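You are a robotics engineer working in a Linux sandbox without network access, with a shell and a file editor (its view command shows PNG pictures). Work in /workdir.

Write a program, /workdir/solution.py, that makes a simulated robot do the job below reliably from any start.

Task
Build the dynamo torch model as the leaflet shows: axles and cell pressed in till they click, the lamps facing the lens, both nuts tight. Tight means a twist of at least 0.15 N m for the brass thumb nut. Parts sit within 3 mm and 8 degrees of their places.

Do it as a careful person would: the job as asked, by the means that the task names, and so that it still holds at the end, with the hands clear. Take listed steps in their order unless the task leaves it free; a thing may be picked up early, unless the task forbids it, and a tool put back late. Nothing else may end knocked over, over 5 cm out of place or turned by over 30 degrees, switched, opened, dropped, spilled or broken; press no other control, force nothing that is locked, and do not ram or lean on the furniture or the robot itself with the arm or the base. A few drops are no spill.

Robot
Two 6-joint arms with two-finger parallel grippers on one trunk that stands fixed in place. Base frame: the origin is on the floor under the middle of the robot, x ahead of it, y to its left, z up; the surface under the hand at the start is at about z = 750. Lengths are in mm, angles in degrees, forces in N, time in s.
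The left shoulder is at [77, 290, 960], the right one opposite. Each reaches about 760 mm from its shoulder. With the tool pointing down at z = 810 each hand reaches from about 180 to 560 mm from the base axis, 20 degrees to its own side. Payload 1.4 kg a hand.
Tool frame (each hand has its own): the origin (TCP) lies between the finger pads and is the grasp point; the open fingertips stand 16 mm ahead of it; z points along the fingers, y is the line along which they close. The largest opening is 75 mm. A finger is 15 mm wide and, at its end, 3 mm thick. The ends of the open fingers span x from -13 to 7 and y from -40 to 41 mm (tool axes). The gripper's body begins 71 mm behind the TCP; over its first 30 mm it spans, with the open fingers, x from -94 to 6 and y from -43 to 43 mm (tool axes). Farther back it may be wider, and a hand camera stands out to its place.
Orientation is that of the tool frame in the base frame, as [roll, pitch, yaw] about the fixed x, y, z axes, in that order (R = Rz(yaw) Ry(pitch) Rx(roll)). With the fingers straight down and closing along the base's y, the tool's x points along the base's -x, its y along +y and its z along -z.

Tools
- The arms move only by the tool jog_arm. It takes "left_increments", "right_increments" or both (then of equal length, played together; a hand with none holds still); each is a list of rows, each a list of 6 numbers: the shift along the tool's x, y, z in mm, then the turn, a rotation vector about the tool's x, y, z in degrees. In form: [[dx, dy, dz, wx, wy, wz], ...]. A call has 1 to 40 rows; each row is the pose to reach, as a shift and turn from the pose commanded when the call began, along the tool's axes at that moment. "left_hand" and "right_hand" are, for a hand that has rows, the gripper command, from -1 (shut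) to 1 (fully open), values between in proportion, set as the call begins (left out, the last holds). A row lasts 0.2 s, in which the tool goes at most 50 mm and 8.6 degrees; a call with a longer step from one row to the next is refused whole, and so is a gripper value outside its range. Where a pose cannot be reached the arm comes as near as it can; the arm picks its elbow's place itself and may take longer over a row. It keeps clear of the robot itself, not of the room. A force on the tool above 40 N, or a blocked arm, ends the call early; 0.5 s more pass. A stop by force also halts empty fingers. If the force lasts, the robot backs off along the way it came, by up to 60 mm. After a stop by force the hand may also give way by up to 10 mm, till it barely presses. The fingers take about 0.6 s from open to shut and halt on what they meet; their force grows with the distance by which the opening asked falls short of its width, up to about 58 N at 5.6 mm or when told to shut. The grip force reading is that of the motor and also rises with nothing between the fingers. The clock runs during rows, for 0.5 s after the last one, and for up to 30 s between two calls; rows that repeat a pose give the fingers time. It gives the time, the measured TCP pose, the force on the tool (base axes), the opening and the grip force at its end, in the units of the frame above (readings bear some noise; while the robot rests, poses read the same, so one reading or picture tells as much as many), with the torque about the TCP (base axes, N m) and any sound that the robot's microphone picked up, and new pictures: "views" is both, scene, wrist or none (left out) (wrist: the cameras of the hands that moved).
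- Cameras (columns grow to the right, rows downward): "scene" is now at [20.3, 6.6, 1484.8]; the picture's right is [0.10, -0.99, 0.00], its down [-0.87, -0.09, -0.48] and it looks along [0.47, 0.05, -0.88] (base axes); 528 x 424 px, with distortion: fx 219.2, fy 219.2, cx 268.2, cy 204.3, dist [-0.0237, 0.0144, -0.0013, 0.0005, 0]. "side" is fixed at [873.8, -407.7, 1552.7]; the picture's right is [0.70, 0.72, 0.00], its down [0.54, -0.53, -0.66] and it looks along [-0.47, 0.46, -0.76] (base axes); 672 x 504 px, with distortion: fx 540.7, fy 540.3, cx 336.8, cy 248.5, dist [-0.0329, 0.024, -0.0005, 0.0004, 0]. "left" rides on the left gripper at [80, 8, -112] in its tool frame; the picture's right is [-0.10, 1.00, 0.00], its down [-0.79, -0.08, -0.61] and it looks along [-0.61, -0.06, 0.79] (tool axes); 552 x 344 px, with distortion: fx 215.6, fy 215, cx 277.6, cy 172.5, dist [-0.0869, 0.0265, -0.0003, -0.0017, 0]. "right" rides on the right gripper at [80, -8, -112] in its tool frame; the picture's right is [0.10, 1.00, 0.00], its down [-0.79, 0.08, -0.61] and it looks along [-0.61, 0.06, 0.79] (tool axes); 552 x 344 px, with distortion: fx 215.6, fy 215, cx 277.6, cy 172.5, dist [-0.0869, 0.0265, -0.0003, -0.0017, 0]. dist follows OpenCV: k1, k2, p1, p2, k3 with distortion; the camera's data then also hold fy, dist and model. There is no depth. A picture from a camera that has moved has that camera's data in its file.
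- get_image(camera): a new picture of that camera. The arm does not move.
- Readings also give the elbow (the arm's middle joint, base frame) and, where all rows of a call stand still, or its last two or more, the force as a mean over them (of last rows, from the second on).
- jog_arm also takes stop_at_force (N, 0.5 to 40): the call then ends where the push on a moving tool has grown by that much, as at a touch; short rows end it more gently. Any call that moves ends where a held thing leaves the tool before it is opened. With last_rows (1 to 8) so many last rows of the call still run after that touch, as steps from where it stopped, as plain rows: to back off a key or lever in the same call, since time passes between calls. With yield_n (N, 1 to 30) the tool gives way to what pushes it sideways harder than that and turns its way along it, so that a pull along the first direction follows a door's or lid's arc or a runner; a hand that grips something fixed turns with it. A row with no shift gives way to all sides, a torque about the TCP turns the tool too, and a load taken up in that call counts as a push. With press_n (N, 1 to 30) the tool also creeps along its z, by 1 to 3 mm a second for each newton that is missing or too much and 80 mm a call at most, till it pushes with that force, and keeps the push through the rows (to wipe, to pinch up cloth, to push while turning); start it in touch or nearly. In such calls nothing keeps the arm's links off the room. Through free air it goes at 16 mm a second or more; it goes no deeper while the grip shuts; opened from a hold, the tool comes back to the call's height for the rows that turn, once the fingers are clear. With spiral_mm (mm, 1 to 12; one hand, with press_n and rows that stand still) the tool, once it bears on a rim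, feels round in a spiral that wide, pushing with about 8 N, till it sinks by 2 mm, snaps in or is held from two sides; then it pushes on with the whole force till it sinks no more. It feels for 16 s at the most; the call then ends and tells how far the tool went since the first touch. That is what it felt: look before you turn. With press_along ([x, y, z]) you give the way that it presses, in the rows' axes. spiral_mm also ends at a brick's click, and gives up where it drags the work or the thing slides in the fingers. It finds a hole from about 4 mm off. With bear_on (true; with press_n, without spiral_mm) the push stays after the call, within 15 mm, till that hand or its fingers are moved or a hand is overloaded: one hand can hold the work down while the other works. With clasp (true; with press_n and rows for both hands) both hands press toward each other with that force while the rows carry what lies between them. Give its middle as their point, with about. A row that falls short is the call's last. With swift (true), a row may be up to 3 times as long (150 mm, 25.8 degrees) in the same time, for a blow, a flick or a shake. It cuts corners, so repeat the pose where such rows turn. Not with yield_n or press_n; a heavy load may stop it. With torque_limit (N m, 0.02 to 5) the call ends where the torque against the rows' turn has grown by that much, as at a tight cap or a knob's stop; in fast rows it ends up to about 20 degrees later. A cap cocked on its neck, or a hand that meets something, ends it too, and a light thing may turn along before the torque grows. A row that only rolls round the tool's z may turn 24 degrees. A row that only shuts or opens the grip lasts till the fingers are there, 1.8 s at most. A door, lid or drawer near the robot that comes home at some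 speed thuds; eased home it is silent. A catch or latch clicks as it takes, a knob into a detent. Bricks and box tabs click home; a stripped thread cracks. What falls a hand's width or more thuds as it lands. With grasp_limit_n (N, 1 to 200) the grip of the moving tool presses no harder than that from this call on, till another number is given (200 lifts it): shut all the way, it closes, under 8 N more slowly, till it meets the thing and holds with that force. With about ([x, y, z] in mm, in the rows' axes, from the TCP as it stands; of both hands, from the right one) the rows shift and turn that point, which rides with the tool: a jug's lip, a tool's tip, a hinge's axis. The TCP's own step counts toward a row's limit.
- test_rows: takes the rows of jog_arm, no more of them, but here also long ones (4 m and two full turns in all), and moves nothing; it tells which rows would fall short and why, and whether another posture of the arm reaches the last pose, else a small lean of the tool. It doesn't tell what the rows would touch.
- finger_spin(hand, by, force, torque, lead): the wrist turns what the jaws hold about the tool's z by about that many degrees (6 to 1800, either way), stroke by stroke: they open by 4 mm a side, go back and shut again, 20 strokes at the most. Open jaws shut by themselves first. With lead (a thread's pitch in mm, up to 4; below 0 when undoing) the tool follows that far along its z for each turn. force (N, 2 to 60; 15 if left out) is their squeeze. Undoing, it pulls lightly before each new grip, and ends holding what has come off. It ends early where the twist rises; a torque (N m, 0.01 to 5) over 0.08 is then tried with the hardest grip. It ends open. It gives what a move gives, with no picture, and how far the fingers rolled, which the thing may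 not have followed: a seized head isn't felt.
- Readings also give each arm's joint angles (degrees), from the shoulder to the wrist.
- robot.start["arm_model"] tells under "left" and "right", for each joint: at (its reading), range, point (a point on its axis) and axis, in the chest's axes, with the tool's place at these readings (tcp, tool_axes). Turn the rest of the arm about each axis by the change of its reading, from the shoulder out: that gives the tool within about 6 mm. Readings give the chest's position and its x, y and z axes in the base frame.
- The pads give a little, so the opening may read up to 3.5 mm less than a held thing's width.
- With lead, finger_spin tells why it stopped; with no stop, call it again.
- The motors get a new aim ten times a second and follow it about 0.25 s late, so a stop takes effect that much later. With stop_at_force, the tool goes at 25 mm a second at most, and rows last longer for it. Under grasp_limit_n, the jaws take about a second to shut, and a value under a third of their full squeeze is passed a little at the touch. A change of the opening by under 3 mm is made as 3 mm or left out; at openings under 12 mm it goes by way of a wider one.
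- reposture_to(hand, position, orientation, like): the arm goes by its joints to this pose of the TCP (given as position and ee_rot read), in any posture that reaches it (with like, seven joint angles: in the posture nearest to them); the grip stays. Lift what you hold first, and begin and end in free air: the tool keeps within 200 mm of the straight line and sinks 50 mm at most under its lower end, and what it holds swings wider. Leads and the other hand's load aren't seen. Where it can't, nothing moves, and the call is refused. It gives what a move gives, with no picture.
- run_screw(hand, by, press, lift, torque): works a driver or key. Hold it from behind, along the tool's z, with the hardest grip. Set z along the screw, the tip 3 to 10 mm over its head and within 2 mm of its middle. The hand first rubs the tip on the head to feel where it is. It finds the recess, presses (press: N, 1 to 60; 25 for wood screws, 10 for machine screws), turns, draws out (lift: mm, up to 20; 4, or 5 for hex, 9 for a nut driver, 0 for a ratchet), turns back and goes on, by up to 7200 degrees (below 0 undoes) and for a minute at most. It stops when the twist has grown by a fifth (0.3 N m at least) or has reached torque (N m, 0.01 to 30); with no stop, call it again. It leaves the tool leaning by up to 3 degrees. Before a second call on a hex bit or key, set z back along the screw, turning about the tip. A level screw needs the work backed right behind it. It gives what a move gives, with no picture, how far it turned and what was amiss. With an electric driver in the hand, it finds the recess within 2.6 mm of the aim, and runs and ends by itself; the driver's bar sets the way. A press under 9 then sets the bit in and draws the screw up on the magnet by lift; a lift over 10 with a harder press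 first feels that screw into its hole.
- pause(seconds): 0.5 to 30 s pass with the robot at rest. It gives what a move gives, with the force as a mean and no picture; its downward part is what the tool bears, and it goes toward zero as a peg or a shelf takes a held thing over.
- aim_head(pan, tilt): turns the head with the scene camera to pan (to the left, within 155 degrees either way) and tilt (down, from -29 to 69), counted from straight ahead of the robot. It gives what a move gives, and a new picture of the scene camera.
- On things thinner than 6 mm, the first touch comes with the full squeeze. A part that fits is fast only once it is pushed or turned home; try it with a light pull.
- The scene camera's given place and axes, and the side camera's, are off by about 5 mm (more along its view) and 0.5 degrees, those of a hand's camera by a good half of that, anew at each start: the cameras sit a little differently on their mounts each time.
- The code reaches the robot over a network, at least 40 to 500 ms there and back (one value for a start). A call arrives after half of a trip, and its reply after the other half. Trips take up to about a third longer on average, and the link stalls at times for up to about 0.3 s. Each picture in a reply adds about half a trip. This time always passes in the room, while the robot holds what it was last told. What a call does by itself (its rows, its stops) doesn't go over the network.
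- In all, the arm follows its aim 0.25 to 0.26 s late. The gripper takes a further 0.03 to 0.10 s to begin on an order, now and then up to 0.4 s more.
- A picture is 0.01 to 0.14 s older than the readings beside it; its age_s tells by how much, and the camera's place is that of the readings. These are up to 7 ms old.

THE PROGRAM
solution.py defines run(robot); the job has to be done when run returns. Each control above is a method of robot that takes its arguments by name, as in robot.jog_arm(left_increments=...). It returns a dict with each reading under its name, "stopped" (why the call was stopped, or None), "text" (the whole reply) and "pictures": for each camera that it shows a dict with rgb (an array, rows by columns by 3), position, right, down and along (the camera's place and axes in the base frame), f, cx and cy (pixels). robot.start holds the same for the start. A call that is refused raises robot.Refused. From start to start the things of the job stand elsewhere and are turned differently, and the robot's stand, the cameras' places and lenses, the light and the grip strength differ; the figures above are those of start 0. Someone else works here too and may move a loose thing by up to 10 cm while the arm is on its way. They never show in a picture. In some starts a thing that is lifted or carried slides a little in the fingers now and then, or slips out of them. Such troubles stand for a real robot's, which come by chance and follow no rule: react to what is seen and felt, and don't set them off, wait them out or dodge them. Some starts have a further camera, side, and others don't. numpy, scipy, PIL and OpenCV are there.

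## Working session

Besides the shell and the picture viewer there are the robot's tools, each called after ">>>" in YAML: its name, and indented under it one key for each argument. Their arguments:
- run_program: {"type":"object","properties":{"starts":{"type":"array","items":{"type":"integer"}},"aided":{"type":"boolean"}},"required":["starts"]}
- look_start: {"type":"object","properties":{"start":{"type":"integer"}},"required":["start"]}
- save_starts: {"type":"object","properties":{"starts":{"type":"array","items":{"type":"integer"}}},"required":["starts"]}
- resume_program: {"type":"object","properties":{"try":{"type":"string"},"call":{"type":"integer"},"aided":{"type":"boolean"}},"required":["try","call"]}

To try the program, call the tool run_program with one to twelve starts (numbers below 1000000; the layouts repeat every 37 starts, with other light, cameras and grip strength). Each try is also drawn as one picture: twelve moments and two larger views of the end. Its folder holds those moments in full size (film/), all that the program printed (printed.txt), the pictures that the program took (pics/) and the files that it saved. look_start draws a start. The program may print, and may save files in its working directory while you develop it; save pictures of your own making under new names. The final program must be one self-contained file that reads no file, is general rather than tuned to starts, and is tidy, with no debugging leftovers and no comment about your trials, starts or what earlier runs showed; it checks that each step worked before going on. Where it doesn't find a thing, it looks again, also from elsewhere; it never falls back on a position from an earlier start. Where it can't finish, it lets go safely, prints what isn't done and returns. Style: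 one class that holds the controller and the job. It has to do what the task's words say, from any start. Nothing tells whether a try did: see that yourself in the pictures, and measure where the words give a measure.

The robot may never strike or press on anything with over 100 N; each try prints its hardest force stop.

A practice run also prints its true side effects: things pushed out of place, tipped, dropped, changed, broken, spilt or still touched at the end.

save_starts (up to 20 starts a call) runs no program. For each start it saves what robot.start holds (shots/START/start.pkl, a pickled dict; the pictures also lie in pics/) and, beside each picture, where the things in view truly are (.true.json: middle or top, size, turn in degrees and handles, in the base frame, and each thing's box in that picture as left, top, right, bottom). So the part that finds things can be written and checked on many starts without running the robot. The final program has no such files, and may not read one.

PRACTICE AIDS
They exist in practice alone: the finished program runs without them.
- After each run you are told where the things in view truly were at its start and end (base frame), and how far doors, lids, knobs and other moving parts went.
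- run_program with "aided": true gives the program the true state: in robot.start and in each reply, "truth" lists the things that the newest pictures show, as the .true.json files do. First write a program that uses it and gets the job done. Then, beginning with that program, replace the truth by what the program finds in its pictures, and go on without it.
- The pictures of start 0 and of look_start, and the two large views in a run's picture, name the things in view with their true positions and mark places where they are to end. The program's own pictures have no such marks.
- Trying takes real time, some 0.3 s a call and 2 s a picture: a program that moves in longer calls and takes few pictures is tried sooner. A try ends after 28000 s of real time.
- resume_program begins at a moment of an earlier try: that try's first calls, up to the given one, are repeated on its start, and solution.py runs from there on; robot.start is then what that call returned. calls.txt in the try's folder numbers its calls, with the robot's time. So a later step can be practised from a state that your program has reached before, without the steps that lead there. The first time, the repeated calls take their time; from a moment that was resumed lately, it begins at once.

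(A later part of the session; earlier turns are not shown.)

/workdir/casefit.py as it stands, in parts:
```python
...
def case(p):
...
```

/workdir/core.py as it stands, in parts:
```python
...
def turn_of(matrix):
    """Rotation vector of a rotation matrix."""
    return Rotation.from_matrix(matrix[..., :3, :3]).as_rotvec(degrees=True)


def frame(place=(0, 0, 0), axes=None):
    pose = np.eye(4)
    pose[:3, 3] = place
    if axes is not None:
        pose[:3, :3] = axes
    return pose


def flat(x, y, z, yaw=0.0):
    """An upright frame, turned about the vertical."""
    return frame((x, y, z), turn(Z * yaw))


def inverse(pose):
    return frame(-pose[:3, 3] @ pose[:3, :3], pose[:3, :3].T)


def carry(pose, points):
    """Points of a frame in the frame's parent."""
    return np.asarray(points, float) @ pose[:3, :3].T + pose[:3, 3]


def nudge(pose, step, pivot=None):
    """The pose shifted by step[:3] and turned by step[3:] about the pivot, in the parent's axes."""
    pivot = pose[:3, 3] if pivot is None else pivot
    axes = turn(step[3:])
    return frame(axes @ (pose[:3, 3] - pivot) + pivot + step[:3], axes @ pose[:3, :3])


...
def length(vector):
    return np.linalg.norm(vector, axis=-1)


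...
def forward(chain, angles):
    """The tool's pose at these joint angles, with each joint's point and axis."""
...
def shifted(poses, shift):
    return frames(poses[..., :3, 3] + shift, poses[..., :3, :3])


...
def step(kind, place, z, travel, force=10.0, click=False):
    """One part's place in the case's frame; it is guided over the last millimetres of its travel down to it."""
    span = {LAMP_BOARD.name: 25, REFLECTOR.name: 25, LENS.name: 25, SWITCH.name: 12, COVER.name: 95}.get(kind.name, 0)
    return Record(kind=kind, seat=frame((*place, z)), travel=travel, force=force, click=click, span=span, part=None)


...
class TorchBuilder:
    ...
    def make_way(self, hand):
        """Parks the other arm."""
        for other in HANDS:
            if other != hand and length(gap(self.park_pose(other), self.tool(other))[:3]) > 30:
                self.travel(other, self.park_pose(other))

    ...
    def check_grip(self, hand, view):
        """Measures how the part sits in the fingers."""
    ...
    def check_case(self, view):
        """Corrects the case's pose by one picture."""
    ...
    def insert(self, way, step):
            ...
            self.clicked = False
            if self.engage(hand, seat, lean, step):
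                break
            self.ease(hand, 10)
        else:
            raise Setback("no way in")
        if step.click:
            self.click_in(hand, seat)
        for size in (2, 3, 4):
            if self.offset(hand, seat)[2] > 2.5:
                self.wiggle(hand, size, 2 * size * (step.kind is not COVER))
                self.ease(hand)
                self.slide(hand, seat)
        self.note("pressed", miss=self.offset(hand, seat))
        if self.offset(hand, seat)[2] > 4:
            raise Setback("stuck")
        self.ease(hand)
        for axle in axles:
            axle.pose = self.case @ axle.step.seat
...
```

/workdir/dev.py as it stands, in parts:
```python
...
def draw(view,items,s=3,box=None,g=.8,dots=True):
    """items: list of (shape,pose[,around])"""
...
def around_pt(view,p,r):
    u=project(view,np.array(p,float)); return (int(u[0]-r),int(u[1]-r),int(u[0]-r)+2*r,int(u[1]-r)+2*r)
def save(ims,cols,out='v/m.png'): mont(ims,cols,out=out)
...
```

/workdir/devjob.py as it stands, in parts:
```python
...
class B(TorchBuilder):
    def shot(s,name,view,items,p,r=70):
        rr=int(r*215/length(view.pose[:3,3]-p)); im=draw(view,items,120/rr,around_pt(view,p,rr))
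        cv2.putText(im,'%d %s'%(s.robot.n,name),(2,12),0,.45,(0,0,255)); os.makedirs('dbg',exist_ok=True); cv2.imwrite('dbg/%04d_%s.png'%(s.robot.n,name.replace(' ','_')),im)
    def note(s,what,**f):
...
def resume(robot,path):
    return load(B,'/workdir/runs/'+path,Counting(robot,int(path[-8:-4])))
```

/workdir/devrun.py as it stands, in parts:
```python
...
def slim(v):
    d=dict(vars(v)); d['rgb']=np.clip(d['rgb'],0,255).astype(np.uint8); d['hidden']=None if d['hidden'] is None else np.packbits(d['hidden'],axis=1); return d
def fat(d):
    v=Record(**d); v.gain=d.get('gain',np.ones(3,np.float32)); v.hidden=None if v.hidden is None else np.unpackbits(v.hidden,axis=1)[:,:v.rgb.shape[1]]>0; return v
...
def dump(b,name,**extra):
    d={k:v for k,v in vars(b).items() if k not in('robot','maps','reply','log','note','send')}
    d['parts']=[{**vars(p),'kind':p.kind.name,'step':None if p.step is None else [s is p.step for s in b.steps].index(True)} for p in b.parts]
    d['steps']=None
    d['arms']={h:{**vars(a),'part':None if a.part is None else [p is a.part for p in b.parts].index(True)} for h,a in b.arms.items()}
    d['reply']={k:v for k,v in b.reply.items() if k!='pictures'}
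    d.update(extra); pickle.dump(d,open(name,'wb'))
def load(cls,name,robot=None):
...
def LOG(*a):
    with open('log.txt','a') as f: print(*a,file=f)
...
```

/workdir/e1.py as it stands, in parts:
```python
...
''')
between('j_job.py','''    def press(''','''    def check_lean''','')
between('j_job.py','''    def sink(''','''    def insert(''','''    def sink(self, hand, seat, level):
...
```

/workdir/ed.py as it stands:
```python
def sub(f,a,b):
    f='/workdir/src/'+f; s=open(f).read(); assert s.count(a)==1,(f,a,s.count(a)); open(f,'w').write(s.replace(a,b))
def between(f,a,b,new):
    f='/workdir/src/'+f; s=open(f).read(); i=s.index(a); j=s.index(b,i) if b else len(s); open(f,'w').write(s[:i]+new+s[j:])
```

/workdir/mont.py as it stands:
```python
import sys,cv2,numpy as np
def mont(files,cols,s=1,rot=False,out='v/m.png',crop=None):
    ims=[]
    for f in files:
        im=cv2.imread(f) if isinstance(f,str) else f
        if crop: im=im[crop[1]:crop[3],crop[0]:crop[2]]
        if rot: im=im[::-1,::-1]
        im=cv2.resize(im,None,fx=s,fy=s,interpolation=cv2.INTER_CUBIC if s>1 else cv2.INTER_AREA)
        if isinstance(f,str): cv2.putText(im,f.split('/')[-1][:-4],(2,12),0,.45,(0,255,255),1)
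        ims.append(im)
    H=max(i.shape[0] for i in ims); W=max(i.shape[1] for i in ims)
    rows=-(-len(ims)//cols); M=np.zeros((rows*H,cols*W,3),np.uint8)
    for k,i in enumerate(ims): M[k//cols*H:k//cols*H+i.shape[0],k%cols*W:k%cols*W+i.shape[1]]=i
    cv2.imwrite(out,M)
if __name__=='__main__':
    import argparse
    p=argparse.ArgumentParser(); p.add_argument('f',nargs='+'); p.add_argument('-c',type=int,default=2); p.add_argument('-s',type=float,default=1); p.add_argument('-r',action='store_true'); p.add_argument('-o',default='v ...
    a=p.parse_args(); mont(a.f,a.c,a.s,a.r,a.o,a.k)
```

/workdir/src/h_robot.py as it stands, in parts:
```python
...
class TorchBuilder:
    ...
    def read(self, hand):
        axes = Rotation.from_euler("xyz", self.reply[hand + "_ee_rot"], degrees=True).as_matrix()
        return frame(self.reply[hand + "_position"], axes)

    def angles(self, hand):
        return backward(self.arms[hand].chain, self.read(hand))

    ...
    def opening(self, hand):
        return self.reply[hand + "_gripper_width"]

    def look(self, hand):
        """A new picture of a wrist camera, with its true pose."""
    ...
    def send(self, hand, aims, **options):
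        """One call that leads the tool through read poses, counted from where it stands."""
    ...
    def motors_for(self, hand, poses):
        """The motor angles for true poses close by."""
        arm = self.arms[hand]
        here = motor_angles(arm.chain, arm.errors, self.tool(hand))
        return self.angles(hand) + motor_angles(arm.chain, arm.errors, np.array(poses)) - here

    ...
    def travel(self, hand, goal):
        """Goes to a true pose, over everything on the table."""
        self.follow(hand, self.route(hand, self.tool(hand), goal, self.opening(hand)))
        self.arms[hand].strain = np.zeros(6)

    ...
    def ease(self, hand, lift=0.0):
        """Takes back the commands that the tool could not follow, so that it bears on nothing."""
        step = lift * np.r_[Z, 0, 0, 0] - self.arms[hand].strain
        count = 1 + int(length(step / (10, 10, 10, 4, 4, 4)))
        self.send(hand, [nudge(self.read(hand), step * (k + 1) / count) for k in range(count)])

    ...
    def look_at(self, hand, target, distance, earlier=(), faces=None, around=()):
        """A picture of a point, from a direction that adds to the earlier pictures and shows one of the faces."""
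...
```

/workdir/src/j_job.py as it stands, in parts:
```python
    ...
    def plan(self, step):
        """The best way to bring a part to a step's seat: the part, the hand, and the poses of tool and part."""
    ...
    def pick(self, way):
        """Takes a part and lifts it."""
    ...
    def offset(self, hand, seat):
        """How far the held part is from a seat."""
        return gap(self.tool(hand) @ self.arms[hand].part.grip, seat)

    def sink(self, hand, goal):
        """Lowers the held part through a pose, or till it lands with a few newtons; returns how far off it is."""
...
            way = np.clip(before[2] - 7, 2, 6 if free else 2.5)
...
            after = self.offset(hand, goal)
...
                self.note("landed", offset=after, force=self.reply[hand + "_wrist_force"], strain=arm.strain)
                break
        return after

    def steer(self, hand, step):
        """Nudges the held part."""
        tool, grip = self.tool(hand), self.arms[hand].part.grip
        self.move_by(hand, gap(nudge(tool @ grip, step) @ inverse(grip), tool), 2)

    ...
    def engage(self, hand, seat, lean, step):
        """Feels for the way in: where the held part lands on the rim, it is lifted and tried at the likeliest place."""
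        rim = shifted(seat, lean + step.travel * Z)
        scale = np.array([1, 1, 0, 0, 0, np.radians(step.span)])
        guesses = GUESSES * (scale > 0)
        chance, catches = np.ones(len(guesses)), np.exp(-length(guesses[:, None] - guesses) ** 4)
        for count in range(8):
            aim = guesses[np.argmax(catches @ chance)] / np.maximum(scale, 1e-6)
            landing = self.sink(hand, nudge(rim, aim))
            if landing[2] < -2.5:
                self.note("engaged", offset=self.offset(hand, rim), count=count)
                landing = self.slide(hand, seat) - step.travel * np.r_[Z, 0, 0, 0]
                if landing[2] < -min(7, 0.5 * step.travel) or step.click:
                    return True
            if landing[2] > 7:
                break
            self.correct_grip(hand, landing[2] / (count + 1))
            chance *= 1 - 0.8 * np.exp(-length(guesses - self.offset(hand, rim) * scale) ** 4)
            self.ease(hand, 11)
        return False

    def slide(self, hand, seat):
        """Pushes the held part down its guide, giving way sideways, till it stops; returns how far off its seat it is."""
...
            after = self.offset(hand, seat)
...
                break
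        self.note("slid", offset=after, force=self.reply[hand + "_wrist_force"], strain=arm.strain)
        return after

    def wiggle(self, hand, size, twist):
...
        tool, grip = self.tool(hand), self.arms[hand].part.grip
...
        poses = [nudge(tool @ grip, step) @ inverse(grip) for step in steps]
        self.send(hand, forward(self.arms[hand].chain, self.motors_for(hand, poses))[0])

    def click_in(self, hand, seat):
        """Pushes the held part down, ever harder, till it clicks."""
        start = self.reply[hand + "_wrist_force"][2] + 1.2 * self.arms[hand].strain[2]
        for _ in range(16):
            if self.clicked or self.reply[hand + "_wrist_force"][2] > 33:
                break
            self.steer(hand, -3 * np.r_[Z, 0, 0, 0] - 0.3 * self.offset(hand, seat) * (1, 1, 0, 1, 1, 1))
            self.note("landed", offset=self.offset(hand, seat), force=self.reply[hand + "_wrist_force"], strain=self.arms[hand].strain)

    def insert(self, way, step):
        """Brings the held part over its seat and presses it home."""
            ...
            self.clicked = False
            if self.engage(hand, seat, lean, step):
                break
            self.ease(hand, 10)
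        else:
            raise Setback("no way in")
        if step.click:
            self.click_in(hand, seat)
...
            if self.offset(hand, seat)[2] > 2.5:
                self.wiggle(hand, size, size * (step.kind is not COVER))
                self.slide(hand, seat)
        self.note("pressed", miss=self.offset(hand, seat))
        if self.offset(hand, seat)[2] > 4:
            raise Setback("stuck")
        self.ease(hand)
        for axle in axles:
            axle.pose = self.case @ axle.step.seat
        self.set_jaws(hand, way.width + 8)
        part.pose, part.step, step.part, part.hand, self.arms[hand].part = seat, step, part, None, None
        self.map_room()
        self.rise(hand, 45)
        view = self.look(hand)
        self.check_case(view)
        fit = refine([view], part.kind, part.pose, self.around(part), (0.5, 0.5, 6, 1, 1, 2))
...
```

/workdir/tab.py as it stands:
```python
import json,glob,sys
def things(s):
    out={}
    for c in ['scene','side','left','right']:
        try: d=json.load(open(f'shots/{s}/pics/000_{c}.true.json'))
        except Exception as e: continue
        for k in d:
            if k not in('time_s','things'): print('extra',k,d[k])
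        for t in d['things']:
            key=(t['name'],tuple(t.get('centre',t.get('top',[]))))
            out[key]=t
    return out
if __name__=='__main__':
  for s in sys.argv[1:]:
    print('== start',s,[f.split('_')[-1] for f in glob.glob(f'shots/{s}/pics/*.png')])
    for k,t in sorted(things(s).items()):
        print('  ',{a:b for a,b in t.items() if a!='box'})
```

```bash
cd /workdir
python - <<'E'
from ed import *
between('j_job.py','    def sink(','    def steer(','''    def sink(self, hand, goal):
        """Lowers the held part through a pose, or till it lands with a few newtons; returns how far off it is."""
        arm, after = self.arms[hand], self.offset(hand, goal)
        while after[2] > -3:
            before, free = after, arm.strain[2] > -4
            way = np.clip(before[2] - 7, 2, 6 if free else 2.5)
            self.steer(hand, -way * UP_WAY - 0.7 * free * before * SIDE_WAYS)
            after = self.offset(hand, goal)
            if before[2] - after[2] > 0.6 * way and after[2] > 1:
                arm.strain = np.zeros(6)
            elif before[2] - after[2] < 0.5 and arm.strain[2] < (-4 if after[2] < 2 else -9):
                self.note("landed", offset=after, force=self.reply[hand + "_wrist_force"], strain=arm.strain)
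                break
        return after

''')
between('j_job.py','    def slide(','    def click_in(','''    def slide(self, hand, seat):
        """Pushes the held part down its guide, giving way sideways, till it stops; returns how far off its seat it is."""
        arm, after = self.arms[hand], self.offset(hand, seat)
        while after[2] > -7:
            before = after
            way = np.clip(before[2] / 2, 2.5, 6 if arm.strain[2] > -3 else 2.5)
            self.steer(hand, -way * UP_WAY - 0.4 * np.r_[arm.strain[:2], 0, before[3:]])
            after = self.offset(hand, seat)
            if before[2] - after[2] < 0.5 and arm.strain[2] < (-5.5 if after[2] < 2 else -7):
                break
        self.note("slid", offset=after, force=self.reply[hand + "_wrist_force"], strain=arm.strain)
        return after

    def wiggle(self, hand, size, twist):
        """Rubs the held part to and fro under a light push, so that it can drop over a ledge."""
        self.ease(hand, -3)
        tool, grip = self.tool(hand), self.arms[hand].part.grip
        steps = [swing * np.r_[way, 0, 0, 0, twist] for way in arc(size, 0, 120, 3)
                 for swing in (0.5, 1, 0.5, 0, -0.5, -1, -0.5, 0)]
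        poses = [nudge(tool @ grip, step) @ inverse(grip) for step in steps]
        self.send(hand, forward(self.arms[hand].chain, self.motors_for(hand, poses))[0])

''')
sub('j_job.py','''                self.ease(hand)
                self.slide(hand, seat)''','''                self.slide(hand, seat)''')
sub('j_job.py','for size in (2, 3, 4):','for size in (3, 4, 3, 5):')
sub('j_job.py','2 * size * (step.kind is not COVER)','size * (step.kind is not COVER)')
E
cat > solution.py <<'E'
import os; os.environ['OPENBLAS_NUM_THREADS']='1'
exec(open('/workdir/devjob.py').read())
def run(robot):
    b=resume(robot,'035_start2/s0803.pkl')
    for st in b.steps[15:17]:
        way=b.plan(st); b.pick(way); dump(b,'s%04d.pkl'%b.robot.n); b.insert(way,st); dump(b,'s%04d.pkl'%b.robot.n)
E
```

```text
(no output)
```

>>> resume_program:
  try: "035_start2"
  call: 803
  aided: true

```text
start 2: the program crashed; ended at 1172 s after 37 calls; force stops 0; side effects: model sleeve1 is still touched; picture: runs/036_start2/film.png
truly, at the start (base frame, mm): torch model case middle [355.0, 195.0, 805.0], turned -90.0 degrees; toothed lever middle [254.0, 465.0, 765.0], turned -153.0 degrees; black pinion middle [367.0, 535.0, 772.0], turned -90.0 degrees; copper coil middle [392.0, 410.0, 766.0], turned -90.0 degrees; model flywheel middle [522.0, 382.0, 766.0], turned 148.0 degrees; short white pinion middle [226.0, 234.0, 767.0], turned 179.0 degrees; yellow gear middle [467.0, 515.0, 769.0], turned -90.0 degrees; red switch block middle [237.0, 84.0, 770.0], turned 71.0 degrees; lamp board middle [251.0, -16.0, 780.0], turned -123.0 degrees; model reflector middle [391.0, -77.0, 778.0], turned 160.0 degrees; model lens middle [337.0, -145.0, 780.0], turned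 -90.0 degrees; spacer sleeve middle [339.0, -59.0, 784.0], turned 63.0 degrees; spacer sleeve middle [452.0, -75.0, 784.0], turned -94.0 degrees; clear cover middle [492.0, 195.0, 776.0], turned -90.0 degrees; steel axle middle [487.0, -20.0, 787.0], turned -90.0 degrees; steel axle middle [487.0, -75.0, 787.0], turned -90.0 degrees
truly, at the end (base frame, mm): torch model case middle [355.0, 195.0, 805.0], turned -90.0 degrees; toothed lever middle [332.0, 233.0, 791.0], turned -91.0 degrees; copper coil middle [387.0, 213.0, 792.0], turned 134.0 degrees; model flywheel middle [388.0, 213.0, 803.0], turned 42.0 degrees; short white pinion middle [388.0, 214.0, 816.0], turned 47.0 degrees; yellow gear middle [373.0, 264.0, 819.0], turned -151.0 degrees; red switch block middle [332.0, 137.0, 796.0], turned 90.0 degrees; lamp board middle [368.0, 106.0, 806.0], turned -91.0 degrees; model reflector middle [367.0, 84.0, 804.0], turned -90.0 degrees; model lens middle [367.0, 62.0, 806.0], turned -91.0 degrees; spacer sleeve middle [367.0, 323.0, 810.0], turned -58.0 degrees; spacer sleeve middle [368.0, 133.0, 858.0], turned -155.0 degrees; clear cover middle [492.0, 195.0, 776.0], turned -90.0 degrees; steel axle middle [387.0, 213.0, 805.0], turned -30.0 degrees; steel axle middle [331.0, 180.0, 805.0], turned 1.0 degrees; storage cell middle [395.0, 165.0, 800.0], turned -39.0 degrees
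Traceback (most recent call last):
  File "solution.py", line 6, in run
    way=b.plan(st); b.pick(way); dump(b,'s%04d.pkl'%b.robot.n); b.insert(way,st); dump(b,'s%04d.pkl'%b.robot.n)
                                                                ~~~~~~~~^^^^^^^^
  File "/workdir/core.py", line 1799, in insert
    raise Setback("stuck")
<run_path>.Setback: stuck
```

```bash
cd /workdir && cat runs/036_start2/log.txt; ls runs/036_start2
```

```text
#803 PLAN sleeve left merit 6.1 w16 pitch 22 -> 22 tcp in part [-4.  0. 45.]
   #806 sight m1.13 [ 1.85 -0.35 -0.    0.   -0.   -0.  ]
   #809 closed 15.1 53.9
   #812 grip 0.83 n51 [-1.07 -0.14 -0.06 -0.01  0.15  0.02]
    ENGAGED 0 [ 0.1  0.2 -3.3 -0.1 -0.2 -0. ]
    slid [ 0.4 -1.2 47.3  0.1  0.1 -0. ] [-1.6, 1.5, 6.0] [-0.5  0.4 -7.7  0.1  0.4  0.2]
    slid [ 0.9 -1.4 47.4 -0.1 -0.1 -0.2] [-0.8, 0.1, 7.1] [-0.2 -0.2 -8.2  0.2  0.2  0.4]
    slid [ 1.1 -1.2 47.3 -0.4 -0.3  0.2] [-1.7, 1.6, 5.9] [ 0.2 -0.5 -7.9  0.5  0.2 -0.2]
    slid [ 0.8 -1.8 47.5 -0.6 -0.3  0.3] [-2.0, 1.2, 7.2] [ 0.7  0.6 -8.2  0.7  0.3 -0. ]
    slid [ 0.6 -2.2 47.4 -0.5 -0.5  0. ] [-1.7, 1.8, 5.8] [ 0.4 -0.1 -8.1  0.4  0.5  0.3]
   #840 pressed [ 0.64 -2.2  47.44 -0.55 -0.48  0.01]
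calls.txt
dbg
film
film.png
log.txt
pics
printed.txt
s0810.pkl
solution.py
```

```bash
cd /workdir && cat > solution.py <<'E'
import os; os.environ['OPENBLAS_NUM_THREADS']='1'
exec(open('/workdir/devjob.py').read())
def run(robot):
    b=resume(robot,'035_start2/s0803.pkl')
    V=[]
    for tgt in (carry(b.case,(*STUDS[1],FLOOR+50)),carry(b.case,(*STUDS[0],FLOOR+50)),[carry(p.pose,(0,0,40)) for p in b.parts if p.kind is SLEEVE and p.step is None][0]):
        h='left' if tgt[1]>0 else 'right'; b.make_way(h); vs=[]
        for d in (165,175):
            v=b.look_at(h,tgt,d,vs)
            if v is not None: vs.append(v); V.append((slim(v),tgt))
    pickle.dump(V,open('cu.pkl','wb'))
E
```

```text
(no output)
```

>>> resume_program:
  try: "035_start2"
  call: 803
  aided: true

```text
start 2: the program ran to its end; ended at 1136 s after 13 calls; force stops 0; side effects: none; picture: runs/037_start2/film.png
truly, at the start (base frame, mm): torch model case middle [355.0, 195.0, 805.0], turned -90.0 degrees; toothed lever middle [254.0, 465.0, 765.0], turned -153.0 degrees; black pinion middle [367.0, 535.0, 772.0], turned -90.0 degrees; copper coil middle [392.0, 410.0, 766.0], turned -90.0 degrees; model flywheel middle [522.0, 382.0, 766.0], turned 148.0 degrees; short white pinion middle [226.0, 234.0, 767.0], turned 179.0 degrees; yellow gear middle [467.0, 515.0, 769.0], turned -90.0 degrees; red switch block middle [237.0, 84.0, 770.0], turned 71.0 degrees; lamp board middle [251.0, -16.0, 780.0], turned -123.0 degrees; model reflector middle [391.0, -77.0, 778.0], turned 160.0 degrees; model lens middle [337.0, -145.0, 780.0], turned -90.0 degrees; spacer sleeve middle [339.0, -59.0, 784.0], turned 63.0 degrees; spacer sleeve middle [452.0, -75.0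, 784.0], turned -94.0 degrees; clear cover middle [492.0, 195.0, 776.0], turned -90.0 degrees; steel axle middle [487.0, -20.0, 787.0], turned -90.0 degrees; steel axle middle [487.0, -75.0, 787.0], turned -90.0 degrees
truly, at the end (base frame, mm): torch model case middle [355.0, 195.0, 805.0], turned -90.0 degrees; toothed lever middle [332.0, 233.0, 791.0], turned -91.0 degrees; copper coil middle [387.0, 213.0, 792.0], turned 134.0 degrees; model flywheel middle [387.0, 213.0, 803.0], turned 42.0 degrees; short white pinion middle [387.0, 214.0, 816.0], turned 47.0 degrees; yellow gear middle [373.0, 265.0, 819.0], turned -151.0 degrees; red switch block middle [332.0, 137.0, 796.0], turned 90.0 degrees; lamp board middle [368.0, 106.0, 806.0], turned -91.0 degrees; model reflector middle [367.0, 84.0, 804.0], turned -90.0 degrees; model lens middle [367.0, 62.0, 806.0], turned -91.0 degrees; spacer sleeve middle [367.0, 323.0, 810.0], turned -58.0 degrees; spacer sleeve middle [452.0, -75.0, 784.0], turned -94.0 degrees; clear cover middle [492.0, 195.0, 776.0], turned -90.0 degrees; steel axle middle [372.0, 265.0, 805.0], turned 26.0 degrees; steel axle middle [387.0, 213.0, 805.0], turned -30.0 degrees; steel axle middle [331.0, 180.0, 805.0], turned 1.0 degrees
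```

```bash
cd /workdir && python - <<'E'
from t40 import *
V=pickle.load(open('runs/037_start2/cu.pkl','rb')); ims=[]
for d,t in V:
    v=fat(d); print(length(v.pose[:3,3]-t)); ims.append(draw(v,[],5,around_pt(v,t,40),g=.6))
save(ims,3)
E
```

```text
165.34956275315992
170.88183640547496
162.1082927096348
174.65768387185065
173.51186802415324
177.7407870324461
```

View /workdir/v/m.png

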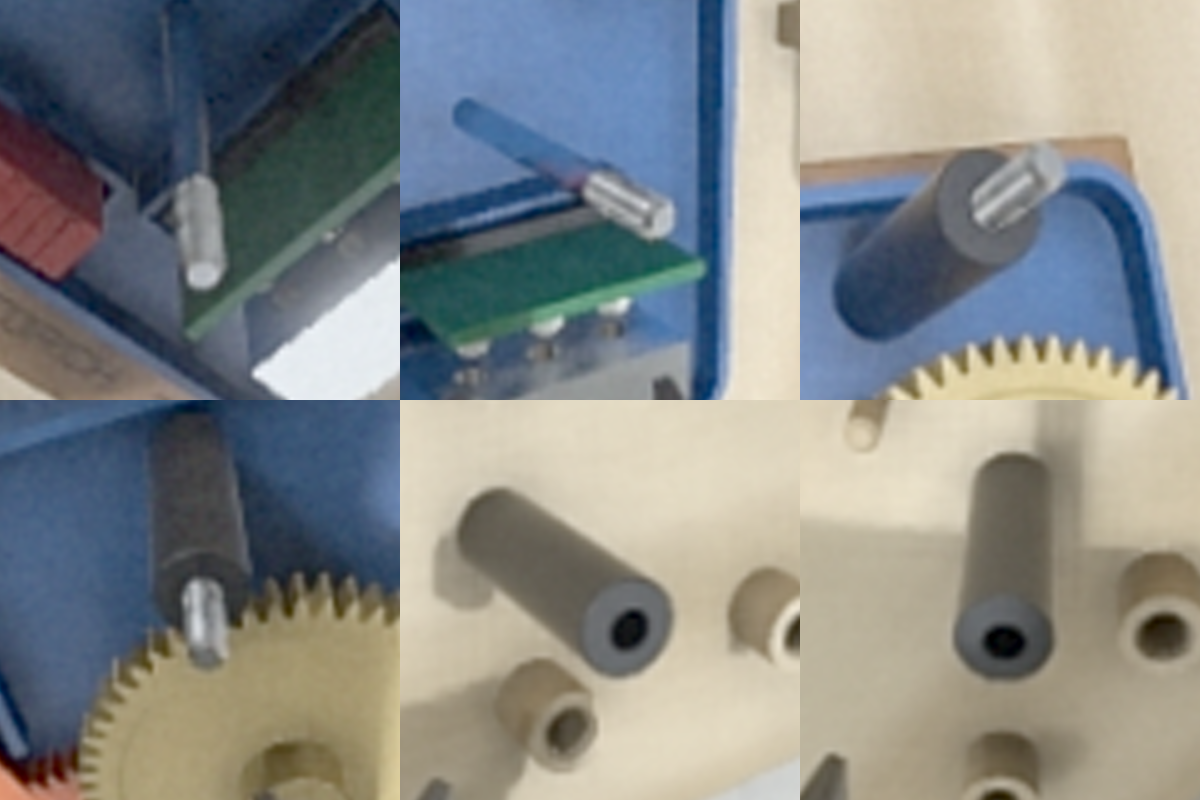

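```bash
cd /workdir && python - <<'E'
from ed import *
between('j_job.py','    def wiggle(','    def click_in(','''    def wiggle(self, hand, size, twist):
        """Lifts the held part off a ledge and lets it down again slowly, swinging it from side to side."""
        self.ease(hand, 6)
        tool, grip = self.tool(hand), self.arms[hand].part.grip
        swings = [swing * np.r_[way, 0, 0, 0, twist] for way in arc(size, 0, 400, 9) for swing in (1, 1, -1, -1)]
        steps = np.array(swings + [np.zeros(6)]) - np.outer(np.linspace(0, 8, 37), UP_WAY)
        poses = [nudge(tool @ grip, step) @ inverse(grip) for step in steps]
        self.send(hand, forward(self.arms[hand].chain, self.motors_for(hand, poses))[0])

''')
E
cat > solution.py <<'E'
import os; os.environ['OPENBLAS_NUM_THREADS']='1'
exec(open('/workdir/devjob.py').read())
def run(robot):
    b=resume(robot,'036_start2/s0810.pkl'); b.robot.n=840; h='left'; st=b.steps[15]; part=b.arms[h].part; arm=b.arms[h]
    b.reply=robot.start; arm.strain=np.array([0,0,-8.,0,0,0])
    now=b.tool(h)@part.grip; ledge=b.case@st.seat@frame((0,0,47.4)); ledge=ledge@flat(0,0,0,turn_of(inverse(ledge)@now)[2]) if now[2,2]>0 else ledge
    LOG(b.offset(h,ledge))
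    b.note=lambda *a,**k:None
    rng=np.random.default_rng(0)
    for k in range(24):
        # get stuck
        n=0
        while True:
            b.ease(h,9-min(0,b.offset(h,ledge)[2])); o=b.sink(h,shifted(ledge,np.r_[rng.normal(size=2)*.7,0])); n+=1
            LOG('  peck',b.offset(h,ledge)[:3].round(1),'PASS' if o[2]<-2.5 else '')
            if o[2]>-2.5 or n>3: break
        if o[2]<-2.5: continue
        size=(2,3,4.5)[k%3]
        b.wiggle(h,size,0); o1=b.offset(h,ledge); s1=arm.strain[2]
        b.steer(h,-4*UP_WAY); o=b.offset(h,ledge)
        LOG('wiggle',size,o1[:3].round(1),'s%.1f'%s1,o[:3].round(1),'OK' if o[2]<-2 else 'stuck')
E
```

```text
(no output)
```

>>> resume_program:
  try: "036_start2"
  call: 840
  aided: true

```text
start 2: the program ran to its end; ended at 1759 s after 423 calls; force stops 0; side effects: model sleeve1 is still touched; picture: runs/038_start2/film.png
truly, at the start (base frame, mm): torch model case middle [355.0, 195.0, 805.0], turned -90.0 degrees; toothed lever middle [254.0, 465.0, 765.0], turned -153.0 degrees; black pinion middle [367.0, 535.0, 772.0], turned -90.0 degrees; copper coil middle [392.0, 410.0, 766.0], turned -90.0 degrees; model flywheel middle [522.0, 382.0, 766.0], turned 148.0 degrees; short white pinion middle [226.0, 234.0, 767.0], turned 179.0 degrees; yellow gear middle [467.0, 515.0, 769.0], turned -90.0 degrees; red switch block middle [237.0, 84.0, 770.0], turned 71.0 degrees; lamp board middle [251.0, -16.0, 780.0], turned -123.0 degrees; model reflector middle [391.0, -77.0, 778.0], turned 160.0 degrees; model lens middle [337.0, -145.0, 780.0], turned -90.0 degrees; spacer sleeve middle [339.0, -59.0, 784.0], turned 63.0 degrees; spacer sleeve middle [452.0, -75.0, 784.0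], turned -94.0 degrees; clear cover middle [492.0, 195.0, 776.0], turned -90.0 degrees; steel axle middle [487.0, -20.0, 787.0], turned -90.0 degrees; steel axle middle [487.0, -75.0, 787.0], turned -90.0 degrees
truly, at the end (base frame, mm): torch model case middle [356.0, 195.0, 805.0], turned -90.0 degrees; toothed lever middle [332.0, 233.0, 791.0], turned -91.0 degrees; copper coil middle [387.0, 213.0, 792.0], turned 134.0 degrees; model flywheel middle [388.0, 213.0, 803.0], turned 42.0 degrees; short white pinion middle [387.0, 213.0, 816.0], turned 48.0 degrees; yellow gear middle [373.0, 264.0, 819.0], turned -151.0 degrees; red switch block middle [332.0, 137.0, 796.0], turned 90.0 degrees; lamp board middle [368.0, 106.0, 806.0], turned -91.0 degrees; model reflector middle [367.0, 83.0, 804.0], turned -90.0 degrees; model lens middle [367.0, 61.0, 806.0], turned -91.0 degrees; spacer sleeve middle [368.0, 323.0, 810.0], turned -58.0 degrees; spacer sleeve middle [367.0, 132.0, 854.0], turned -157.0 degrees; clear cover middle [492.0, 195.0, 776.0], turned -90.0 degrees; steel axle middle [373.0, 265.0, 805.0], turned 26.0 degrees; steel axle middle [387.0, 213.0, 805.0], turned -30.0 degrees; steel axle middle [332.0, 180.0, 805.0], turned 1.0 degrees
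```

```bash
cd /workdir && cat runs/038_start2/log.txt
```

```text
[ 0.49 -0.96 -0.59 -0.74 -0.49  0.  ]
  peck [ 0.3 -0.7 -0.5] 
wiggle 2 [ 0.3 -0.3 -0.2] s-2.3 [ 0.3 -0.5 -0.3] stuck
  peck [ 0.7 -0.2 -5.3] PASS
  peck [-0.3  0.2 -4.7] PASS
  peck [ 1.   0.9 -0.4] 
wiggle 3 [ 0.6  0.1 -4.6] s2.2 [ 0.8  0.3 -6.8] OK
  peck [-0.  -0.7 -0.5] 
wiggle 4.5 [ 0.1 -0.1 -4.1] s1.5 [ 0.4 -0.4 -6.3] OK
  peck [ 0.1 -0.3 -0.5] 
wiggle 2 [-0.5 -1.7  0.1] s-2.4 [-0.6 -1.7 -0.2] stuck
  peck [-0.7 -0.2  0. ] 
wiggle 3 [-0.8 -1.  -2.1] s-0.0 [-0.7 -0.7 -4. ] OK
  peck [-0.1 -0.2 -0.3] 
wiggle 4.5 [-0.5  0.2 -4.8] s2.5 [-0.7 -0.2 -6. ] OK
  peck [-0.  -0.3 -0.2] 
wiggle 2 [-0.  -0.3 -0.2] s-2.1 [ 0.2 -0.4 -0.3] stuck
  peck [ 0.6 -0.  -0.2] 
wiggle 3 [-0.4  0.7 -5.5] s3.4 [ 0.7  0.  -6.8] OK
  peck [-0.   0.4 -3.8] PASS
  peck [-0.6  0.4 -4.4] PASS
  peck [ 0.3 -0.1 -0.6] 
wiggle 4.5 [-0.  -0.7 -4.7] s2.0 [-0.2 -0.1 -7.5] OK
  peck [-0.1 -0.3 -3. ] PASS
  peck [-0.1  0.1 -4.3] PASS
  peck [-1.  -0.5 -5.6] PASS
  peck [-0.3  0.6 -5.4] PASS
  peck [-0.  -0.4 -3.6] PASS
  peck [-0.1 -0.3 -3. ] PASS
  peck [ 0.1  1.2 -3.7] PASS
  peck [-0.4  0.9 -0.3] 
wiggle 3 [-0.3  0.6 -3.5] s1.1 [-0.3  0.7 -6.7] OK
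  peck [ 1.1  0.5 -0.1] 
wiggle 4.5 [ 0.4  0.3 -3.5] s1.4 [ 0.8  0.3 -5.9] OK
  peck [-0.2 -0.1 -5.5] PASS
  peck [ 1.2  1.3 -0.5] 
wiggle 2 [ 1.1  1.  -0.2] s-2.2 [ 1.1  1.1 -0.5] stuck
  peck [ 1.2  1.1 -0.3] 
wiggle 3 [ 1.2  0.8 -0.1] s-2.3 [ 1.3  0.8 -0.3] stuck
  peck [ 0.7 -0.9 -0.4] 
wiggle 4.5 [ 0.4  0.1 -4.6] s2.1 [ 0.9  0.2 -6.2] OK
  peck [ 0.6  0.2 -4.4] PASS
  peck [-0.6 -0.3 -3.3] PASS
  peck [-0.2  0.5 -4.4] PASS
  peck [-0.4 -0.2 -3.4] PASS
  peck [-0.1 -0.5 -5.3] PASS
  peck [ 1.  -0.3 -0.3] 
wiggle 3 [-0.3 -0.8 -4.3] s2.0 [ 0.3 -0.6 -7.3] OK
  peck [ 1.1 -0.4 -0.1] 
wiggle 4.5 [ 0.5 -0.2 -2.9] s0.8 [ 0.9 -0.3 -4.7] OK
  peck [ 1.2  0.8 -0.2] 
wiggle 2 [ 0.7 -0.1 -0.1] s-2.0 [ 0.9  0.1 -0.3] stuck
  peck [ 0.9 -0.3 -4.4] PASS
  peck [ 0.6  0.1 -3.4] PASS
  peck [ 0.1 -0.7 -0.6] 
wiggle 3 [-0.4 -1.2 -2.9] s0.2 [-0.3 -1.5 -5.2] OK
  peck [ 1.  -0.5 -0.1] 
wiggle 4.5 [ 0.3 -0.2 -1.7] s-0.3 [ 1.  -0.4 -3.6] OK
  peck [-0.5  0.  -4. ] PASS
  peck [-0.   0.7 -3.2] PASS
  peck [ 0.  -0.7 -3.6] PASS
  peck [-0.  -0.6 -5.5] PASS
  peck [-0.6 -0.5 -0.5] 
wiggle 3 [ 0.1 -1.1 -0.2] s-2.4 [-0.2 -0.9 -0.4] stuck
  peck [ 0.4  0.6 -3.7] PASS
  peck [-0.  1. -0.] 
wiggle 4.5 [ 0.1  0.5 -1.8] s-0.4 [ 0.1  1.  -3.9] OK
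```

```bash
cd /workdir
python - <<'E'
from ed import *
between('j_job.py','        for size in (3, 4, 3, 5):','        self.note("pressed"','''        for _ in range(5):
            if self.offset(hand, seat)[2] > 3 and not step.click:
                self.wiggle(hand, 4.5, 5 * (step.kind is LEVER))
                self.slide(hand, seat)
''')
E
cat > solution.py <<'E'
import os; os.environ['OPENBLAS_NUM_THREADS']='1'
exec(open('/workdir/devjob.py').read())
def run(robot):
    b=resume(robot,'035_start2/s0803.pkl')
    for st in b.steps[15:17]:
        way=b.plan(st); b.pick(way); dump(b,'s%04d.pkl'%b.robot.n); b.insert(way,st); dump(b,'s%04d.pkl'%b.robot.n)
E
```

```text
(no output)
```

>>> resume_program:
  try: "035_start2"
  call: 803
  aided: true

```text
start 2: the program ran to its end; ended at 1199 s after 77 calls; force stops 0; side effects: none; picture: runs/039_start2/film.png
truly, at the start (base frame, mm): torch model case middle [355.0, 195.0, 805.0], turned -90.0 degrees; toothed lever middle [254.0, 465.0, 765.0], turned -153.0 degrees; black pinion middle [367.0, 535.0, 772.0], turned -90.0 degrees; copper coil middle [392.0, 410.0, 766.0], turned -90.0 degrees; model flywheel middle [522.0, 382.0, 766.0], turned 148.0 degrees; short white pinion middle [226.0, 234.0, 767.0], turned 179.0 degrees; yellow gear middle [467.0, 515.0, 769.0], turned -90.0 degrees; red switch block middle [237.0, 84.0, 770.0], turned 71.0 degrees; lamp board middle [251.0, -16.0, 780.0], turned -123.0 degrees; model reflector middle [391.0, -77.0, 778.0], turned 160.0 degrees; model lens middle [337.0, -145.0, 780.0], turned -90.0 degrees; spacer sleeve middle [339.0, -59.0, 784.0], turned 63.0 degrees; spacer sleeve middle [452.0, -75.0, 784.0], turned -94.0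 degrees; clear cover middle [492.0, 195.0, 776.0], turned -90.0 degrees; steel axle middle [487.0, -20.0, 787.0], turned -90.0 degrees; steel axle middle [487.0, -75.0, 787.0], turned -90.0 degrees
truly, at the end (base frame, mm): torch model case middle [355.0, 195.0, 805.0], turned -90.0 degrees; toothed lever middle [332.0, 233.0, 791.0], turned -91.0 degrees; copper coil middle [387.0, 213.0, 792.0], turned 134.0 degrees; model flywheel middle [388.0, 213.0, 803.0], turned 42.0 degrees; short white pinion middle [387.0, 214.0, 816.0], turned 47.0 degrees; yellow gear middle [373.0, 265.0, 819.0], turned -151.0 degrees; red switch block middle [332.0, 137.0, 796.0], turned 90.0 degrees; lamp board middle [368.0, 106.0, 806.0], turned -91.0 degrees; model reflector middle [367.0, 84.0, 804.0], turned -90.0 degrees; model lens middle [367.0, 62.0, 806.0], turned -91.0 degrees; spacer sleeve middle [367.0, 323.0, 810.0], turned -58.0 degrees; spacer sleeve middle [368.0, 133.0, 810.0], turned -155.0 degrees; clear cover middle [368.0, 228.0, 836.0], turned -90.0 degrees; steel axle middle [387.0, 213.0, 805.0], turned -30.0 degrees; steel axle middle [331.0, 180.0, 805.0], turned 1.0 degrees; storage cell middle [395.0, 165.0, 800.0], turned -39.0 degrees
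```

```bash
cd /workdir && cat runs/039_start2/log.txt; ls runs/039_start2 runs/039_start2/dbg
```

```text
#803 PLAN sleeve left merit 6.1 w16 pitch 22 -> 22 tcp in part [-4.  0. 45.]
   #806 sight m1.11 [ 2.03 -0.33 -0.    0.   -0.   -0.  ]
   #812 closed 15.1 55.0
   #815 grip 0.80 n52 [ 0.46  0.06  0.06 -0.06 -0.03  0.06]
    landed [ 0.9 -0.4  1.1 -0.2 -0.5  0.1] 5.2 s-6
    ENGAGED 1 [ 0.4 -0.3 -3.1 -0.  -0.2 -0. ]
    slid [-0.6  0.1 -0.9 -0.2 -0.1 -0.1] [-2.0, 1.1, 4.6] [ 0.5  1.  -6.9  0.3  0.7  0.1]
   #845 pressed [-0.64  0.06 -0.9  -0.17 -0.12 -0.11]
   #849 verify m0.84 [ 0.21 -0.22  0.08 -0.46 -0.13  0.  ]
#849 PLAN cover left merit 6.3 w54 pitch 1 -> 0 tcp in part [ 0.  0. -9.]
   #852 sight m0.56 [ 0.57  1.72 -0.    0.   -0.   -0.13]
   #859 closed 53.1 54.0
   #862 grip 0.79 n118 [-0.04 -0.2  -0.15  0.03  0.55 -0.05]
    ENGAGED 0 [ 0.   0.5 -4.7  0.   0.2 -0. ]
    slid [ 0.1  1.8  0.8  0.2 -0.1  0.1] [-0.6, 0.2, 5.5] [-0.2 -0.9 -5.9 -0.8 -0.1 -0.2]
   #876 pressed [ 0.11  1.76  0.82  0.15 -0.1   0.14]
   #880 verify m1.26 [ 0.08 -0.04  0.09 -0.22 -0.   -0.  ]
runs/039_start2:
calls.txt
dbg
film
film.png
log.txt
pics
printed.txt
s0813.pkl
s0849.pkl
s0860.pkl
s0880.pkl
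solution.py

runs/039_start2/dbg:
0806_sight_sleeve.png
0815_grip.png
0849_verify_sleeve.png
0852_sight_cover.png
0862_grip.png
0880_verify_cover.png
c0815.pkl
c0849.pkl
c0862.pkl
c0880.pkl
```

```bash
cd /workdir
cat > solution.py <<'E'
import os; os.environ['OPENBLAS_NUM_THREADS']='1'
exec(open('/workdir/devjob.py').read())
def run(robot):
    b=resume(robot,'039_start2/s0880.pkl'); st=b.steps[18]
    way=b.plan(st); b.pick(way); dump(b,'s%04d.pkl'%b.robot.n)
    h,part,place=way.hand,way.part,inverse(b.case)@way.end; arm=b.arms[h]
    b.travel(h,shifted(b.case@place@inverse(part.grip),(st.travel+10)*Z))
    view=b.look(h); b.check_grip(h,view); b.check_case(view); seat=b.case@place
    LOG('angles',b.angles(h),'grip',part.grip)
    rim=shifted(seat,st.travel*Z)
    for k in range(5):
        o=b.sink(h,rim); LOG(o)
        if k<4: b.ease(h,11)
    dump(b,'s%04d.pkl'%b.robot.n,seat=seat,hand=h)
    for k in range(3):
        b.reply=b.robot.finger_spin(hand=h,by=360,lead=1.0,torque=0.2)
        LOG('off',b.offset(h,seat),b.opening(h),b.angles(h),[t for t in b.reply.get('truth',[]) if 'nut' in t['name']])
        v=b.look(h); b.shot('spin',v,[],seat[:3,3]+10*Z,30); LOG([t for t in b.reply.get('truth',[]) if 'nut' in t['name'] or 'case' in t['name']])
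E
```

```text
(no output)
```

>>> resume_program:
  try: "039_start2"
  call: 880
  aided: true

```text
start 2: the program ran to its end; ended at 1442 s after 52 calls; force stops 0; side effects: none; picture: runs/040_start2/film.png
truly, at the start (base frame, mm): torch model case middle [355.0, 195.0, 805.0], turned -90.0 degrees; toothed lever middle [254.0, 465.0, 765.0], turned -153.0 degrees; black pinion middle [367.0, 535.0, 772.0], turned -90.0 degrees; copper coil middle [392.0, 410.0, 766.0], turned -90.0 degrees; model flywheel middle [522.0, 382.0, 766.0], turned 148.0 degrees; short white pinion middle [226.0, 234.0, 767.0], turned 179.0 degrees; yellow gear middle [467.0, 515.0, 769.0], turned -90.0 degrees; red switch block middle [237.0, 84.0, 770.0], turned 71.0 degrees; lamp board middle [251.0, -16.0, 780.0], turned -123.0 degrees; model reflector middle [391.0, -77.0, 778.0], turned 160.0 degrees; model lens middle [337.0, -145.0, 780.0], turned -90.0 degrees; spacer sleeve middle [339.0, -59.0, 784.0], turned 63.0 degrees; spacer sleeve middle [452.0, -75.0, 784.0], turned -94.0 degrees; clear cover middle [492.0, 195.0, 776.0], turned -90.0 degrees; steel axle middle [487.0, -20.0, 787.0], turned -90.0 degrees; steel axle middle [487.0, -75.0, 787.0], turned -90.0 degrees
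truly, at the end (base frame, mm): torch model case middle [355.0, 195.0, 805.0], turned -90.0 degrees; toothed lever middle [332.0, 233.0, 791.0], turned -91.0 degrees; copper coil middle [387.0, 213.0, 792.0], turned 134.0 degrees; model flywheel middle [387.0, 213.0, 803.0], turned 42.0 degrees; short white pinion middle [387.0, 214.0, 816.0], turned 47.0 degrees; yellow gear middle [373.0, 265.0, 819.0], turned -151.0 degrees; red switch block middle [332.0, 137.0, 796.0], turned 90.0 degrees; lamp board middle [368.0, 106.0, 806.0], turned -91.0 degrees; model reflector middle [367.0, 84.0, 804.0], turned -90.0 degrees; model lens middle [367.0, 62.0, 806.0], turned -91.0 degrees; spacer sleeve middle [367.0, 323.0, 810.0], turned -59.0 degrees; spacer sleeve middle [368.0, 133.0, 810.0], turned -157.0 degrees; clear cover middle [368.0, 228.0, 836.0], turned -90.0 degrees; steel axle middle [387.0, 213.0, 805.0], turned -30.0 degrees; steel axle middle [331.0, 181.0, 805.0], turned 1.0 degrees; storage cell middle [395.0, 165.0, 800.0], turned -39.0 degrees
```

```bash
cd /workdir && cat runs/040_start2/log.txt; ls runs/040_start2 runs/040_start2/dbg
```

```text
#880 PLAN nut left merit 5.7 w24 pitch 0 -> 0 tcp in part [ 0.  0. 23.]
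   #883 sight m0.68 [ 2.01  0.47  0.   -0.   -0.   -0.  ]
   #886 closed 23.2 54.2
   #889 grip 0.75 n55 [-0.46 -0.08 -0.01  0.   -0.02 -0.  ]
angles [27.14 25.1  93.91 56.39 91.35 27.15] grip [[-1.    0.   -0.   -0.44]
 [ 0.    1.    0.   -0.08]
 [ 0.    0.   -1.   23.58]
 [ 0.    0.    0.    1.  ]]
    landed [ 0.4  0.7 -0.6 -0.1 -0.3  0. ] 2.1 s-4
[ 0.36  0.66 -0.63 -0.07 -0.27  0.01]
[-0.55 -0.65 -4.63 -0.04  0.13  0.33]
[ 0.47 -0.2  -4.14 -0.16 -0.27  0.01]
[-0.1   0.27 -3.7  -0.05 -0.17  0.18]
[ 0.46 -0.2  -4.29 -0.17 -0.07 -0.03]
   #927 finger_spin t1306 {'hand': 'left', 'by': 360, 'lead': 1.0, 'torque': 0.2} | fingers rolled: 360.0 / strokes: 5
off [  1.72  -1.16   9.08  -0.29  -0.26 -16.49] 36.8 [28.79 26.67 95.14 53.8  91.42 12.95] []
[{'name': 'torch model case', 'centre': [355.0, 195.0, 805.0], 'size': [310.0, 156.0, 91.0], 'yaw': -90.0, 'tilt': 0, 'foot_top_z': [760.0, 851.0]}]
   #929 finger_spin t1379 {'hand': 'left', 'by': 360, 'lead': 1.0, 'torque': 0.2} | fingers rolled: 360.0 / strokes: 5
off [ -0.63   0.04   7.43   0.03   0.27 -41.13] 58.0 [31.69 26.9  95.24 54.08 91.54 -8.8 ] []
[{'name': 'torch model case', 'centre': [355.0, 195.0, 805.0], 'size': [310.0, 156.0, 91.0], 'yaw': -90.0, 'tilt': 0, 'foot_top_z': [760.0, 851.0]}]
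   #931 finger_spin t1442 {'hand': 'left', 'by': 360, 'lead': 1.0, 'torque': 0.2} | fingers rolled: 360.0 / strokes: 6
off [ -0.29   4.21   6.4    0.04   0.4  -59.72] 38.3 [ 33.17  25.78  97.16  53.41  91.56 -25.91] []
[{'name': 'torch model case', 'centre': [355.0, 195.0, 805.0], 'size': [310.0, 156.0, 91.0], 'yaw': -90.0, 'tilt': 0, 'foot_top_z': [760.0, 851.0]}]
runs/040_start2:
calls.txt
dbg
film
film.png
log.txt
pics
printed.txt
s0887.pkl
s0926.pkl
solution.py

runs/040_start2/dbg:
0883_sight_nut.png
0889_grip.png
0928_spin.png
0930_spin.png
0932_spin.png
c0889.pkl
```

```bash
cd /workdir && python mont.py runs/040_start2/dbg/0889_grip.png runs/040_start2/dbg/09*_spin.png -c 4 -s 1.3; tail -12 runs/040_start2/calls.txt | cut -c1-200
```

```text
921 1247.9 s jog_arm
922 1249.0 s jog_arm
923 1250.0 s jog_arm
924 1251.0 s jog_arm
925 1252.1 s jog_arm
926 1253.3 s jog_arm
927 1305.5 s finger_spin
928 1305.6 s get_image
929 1379.3 s finger_spin
930 1379.5 s get_image
931 1441.5 s finger_spin
932 1441.6 s get_image
```

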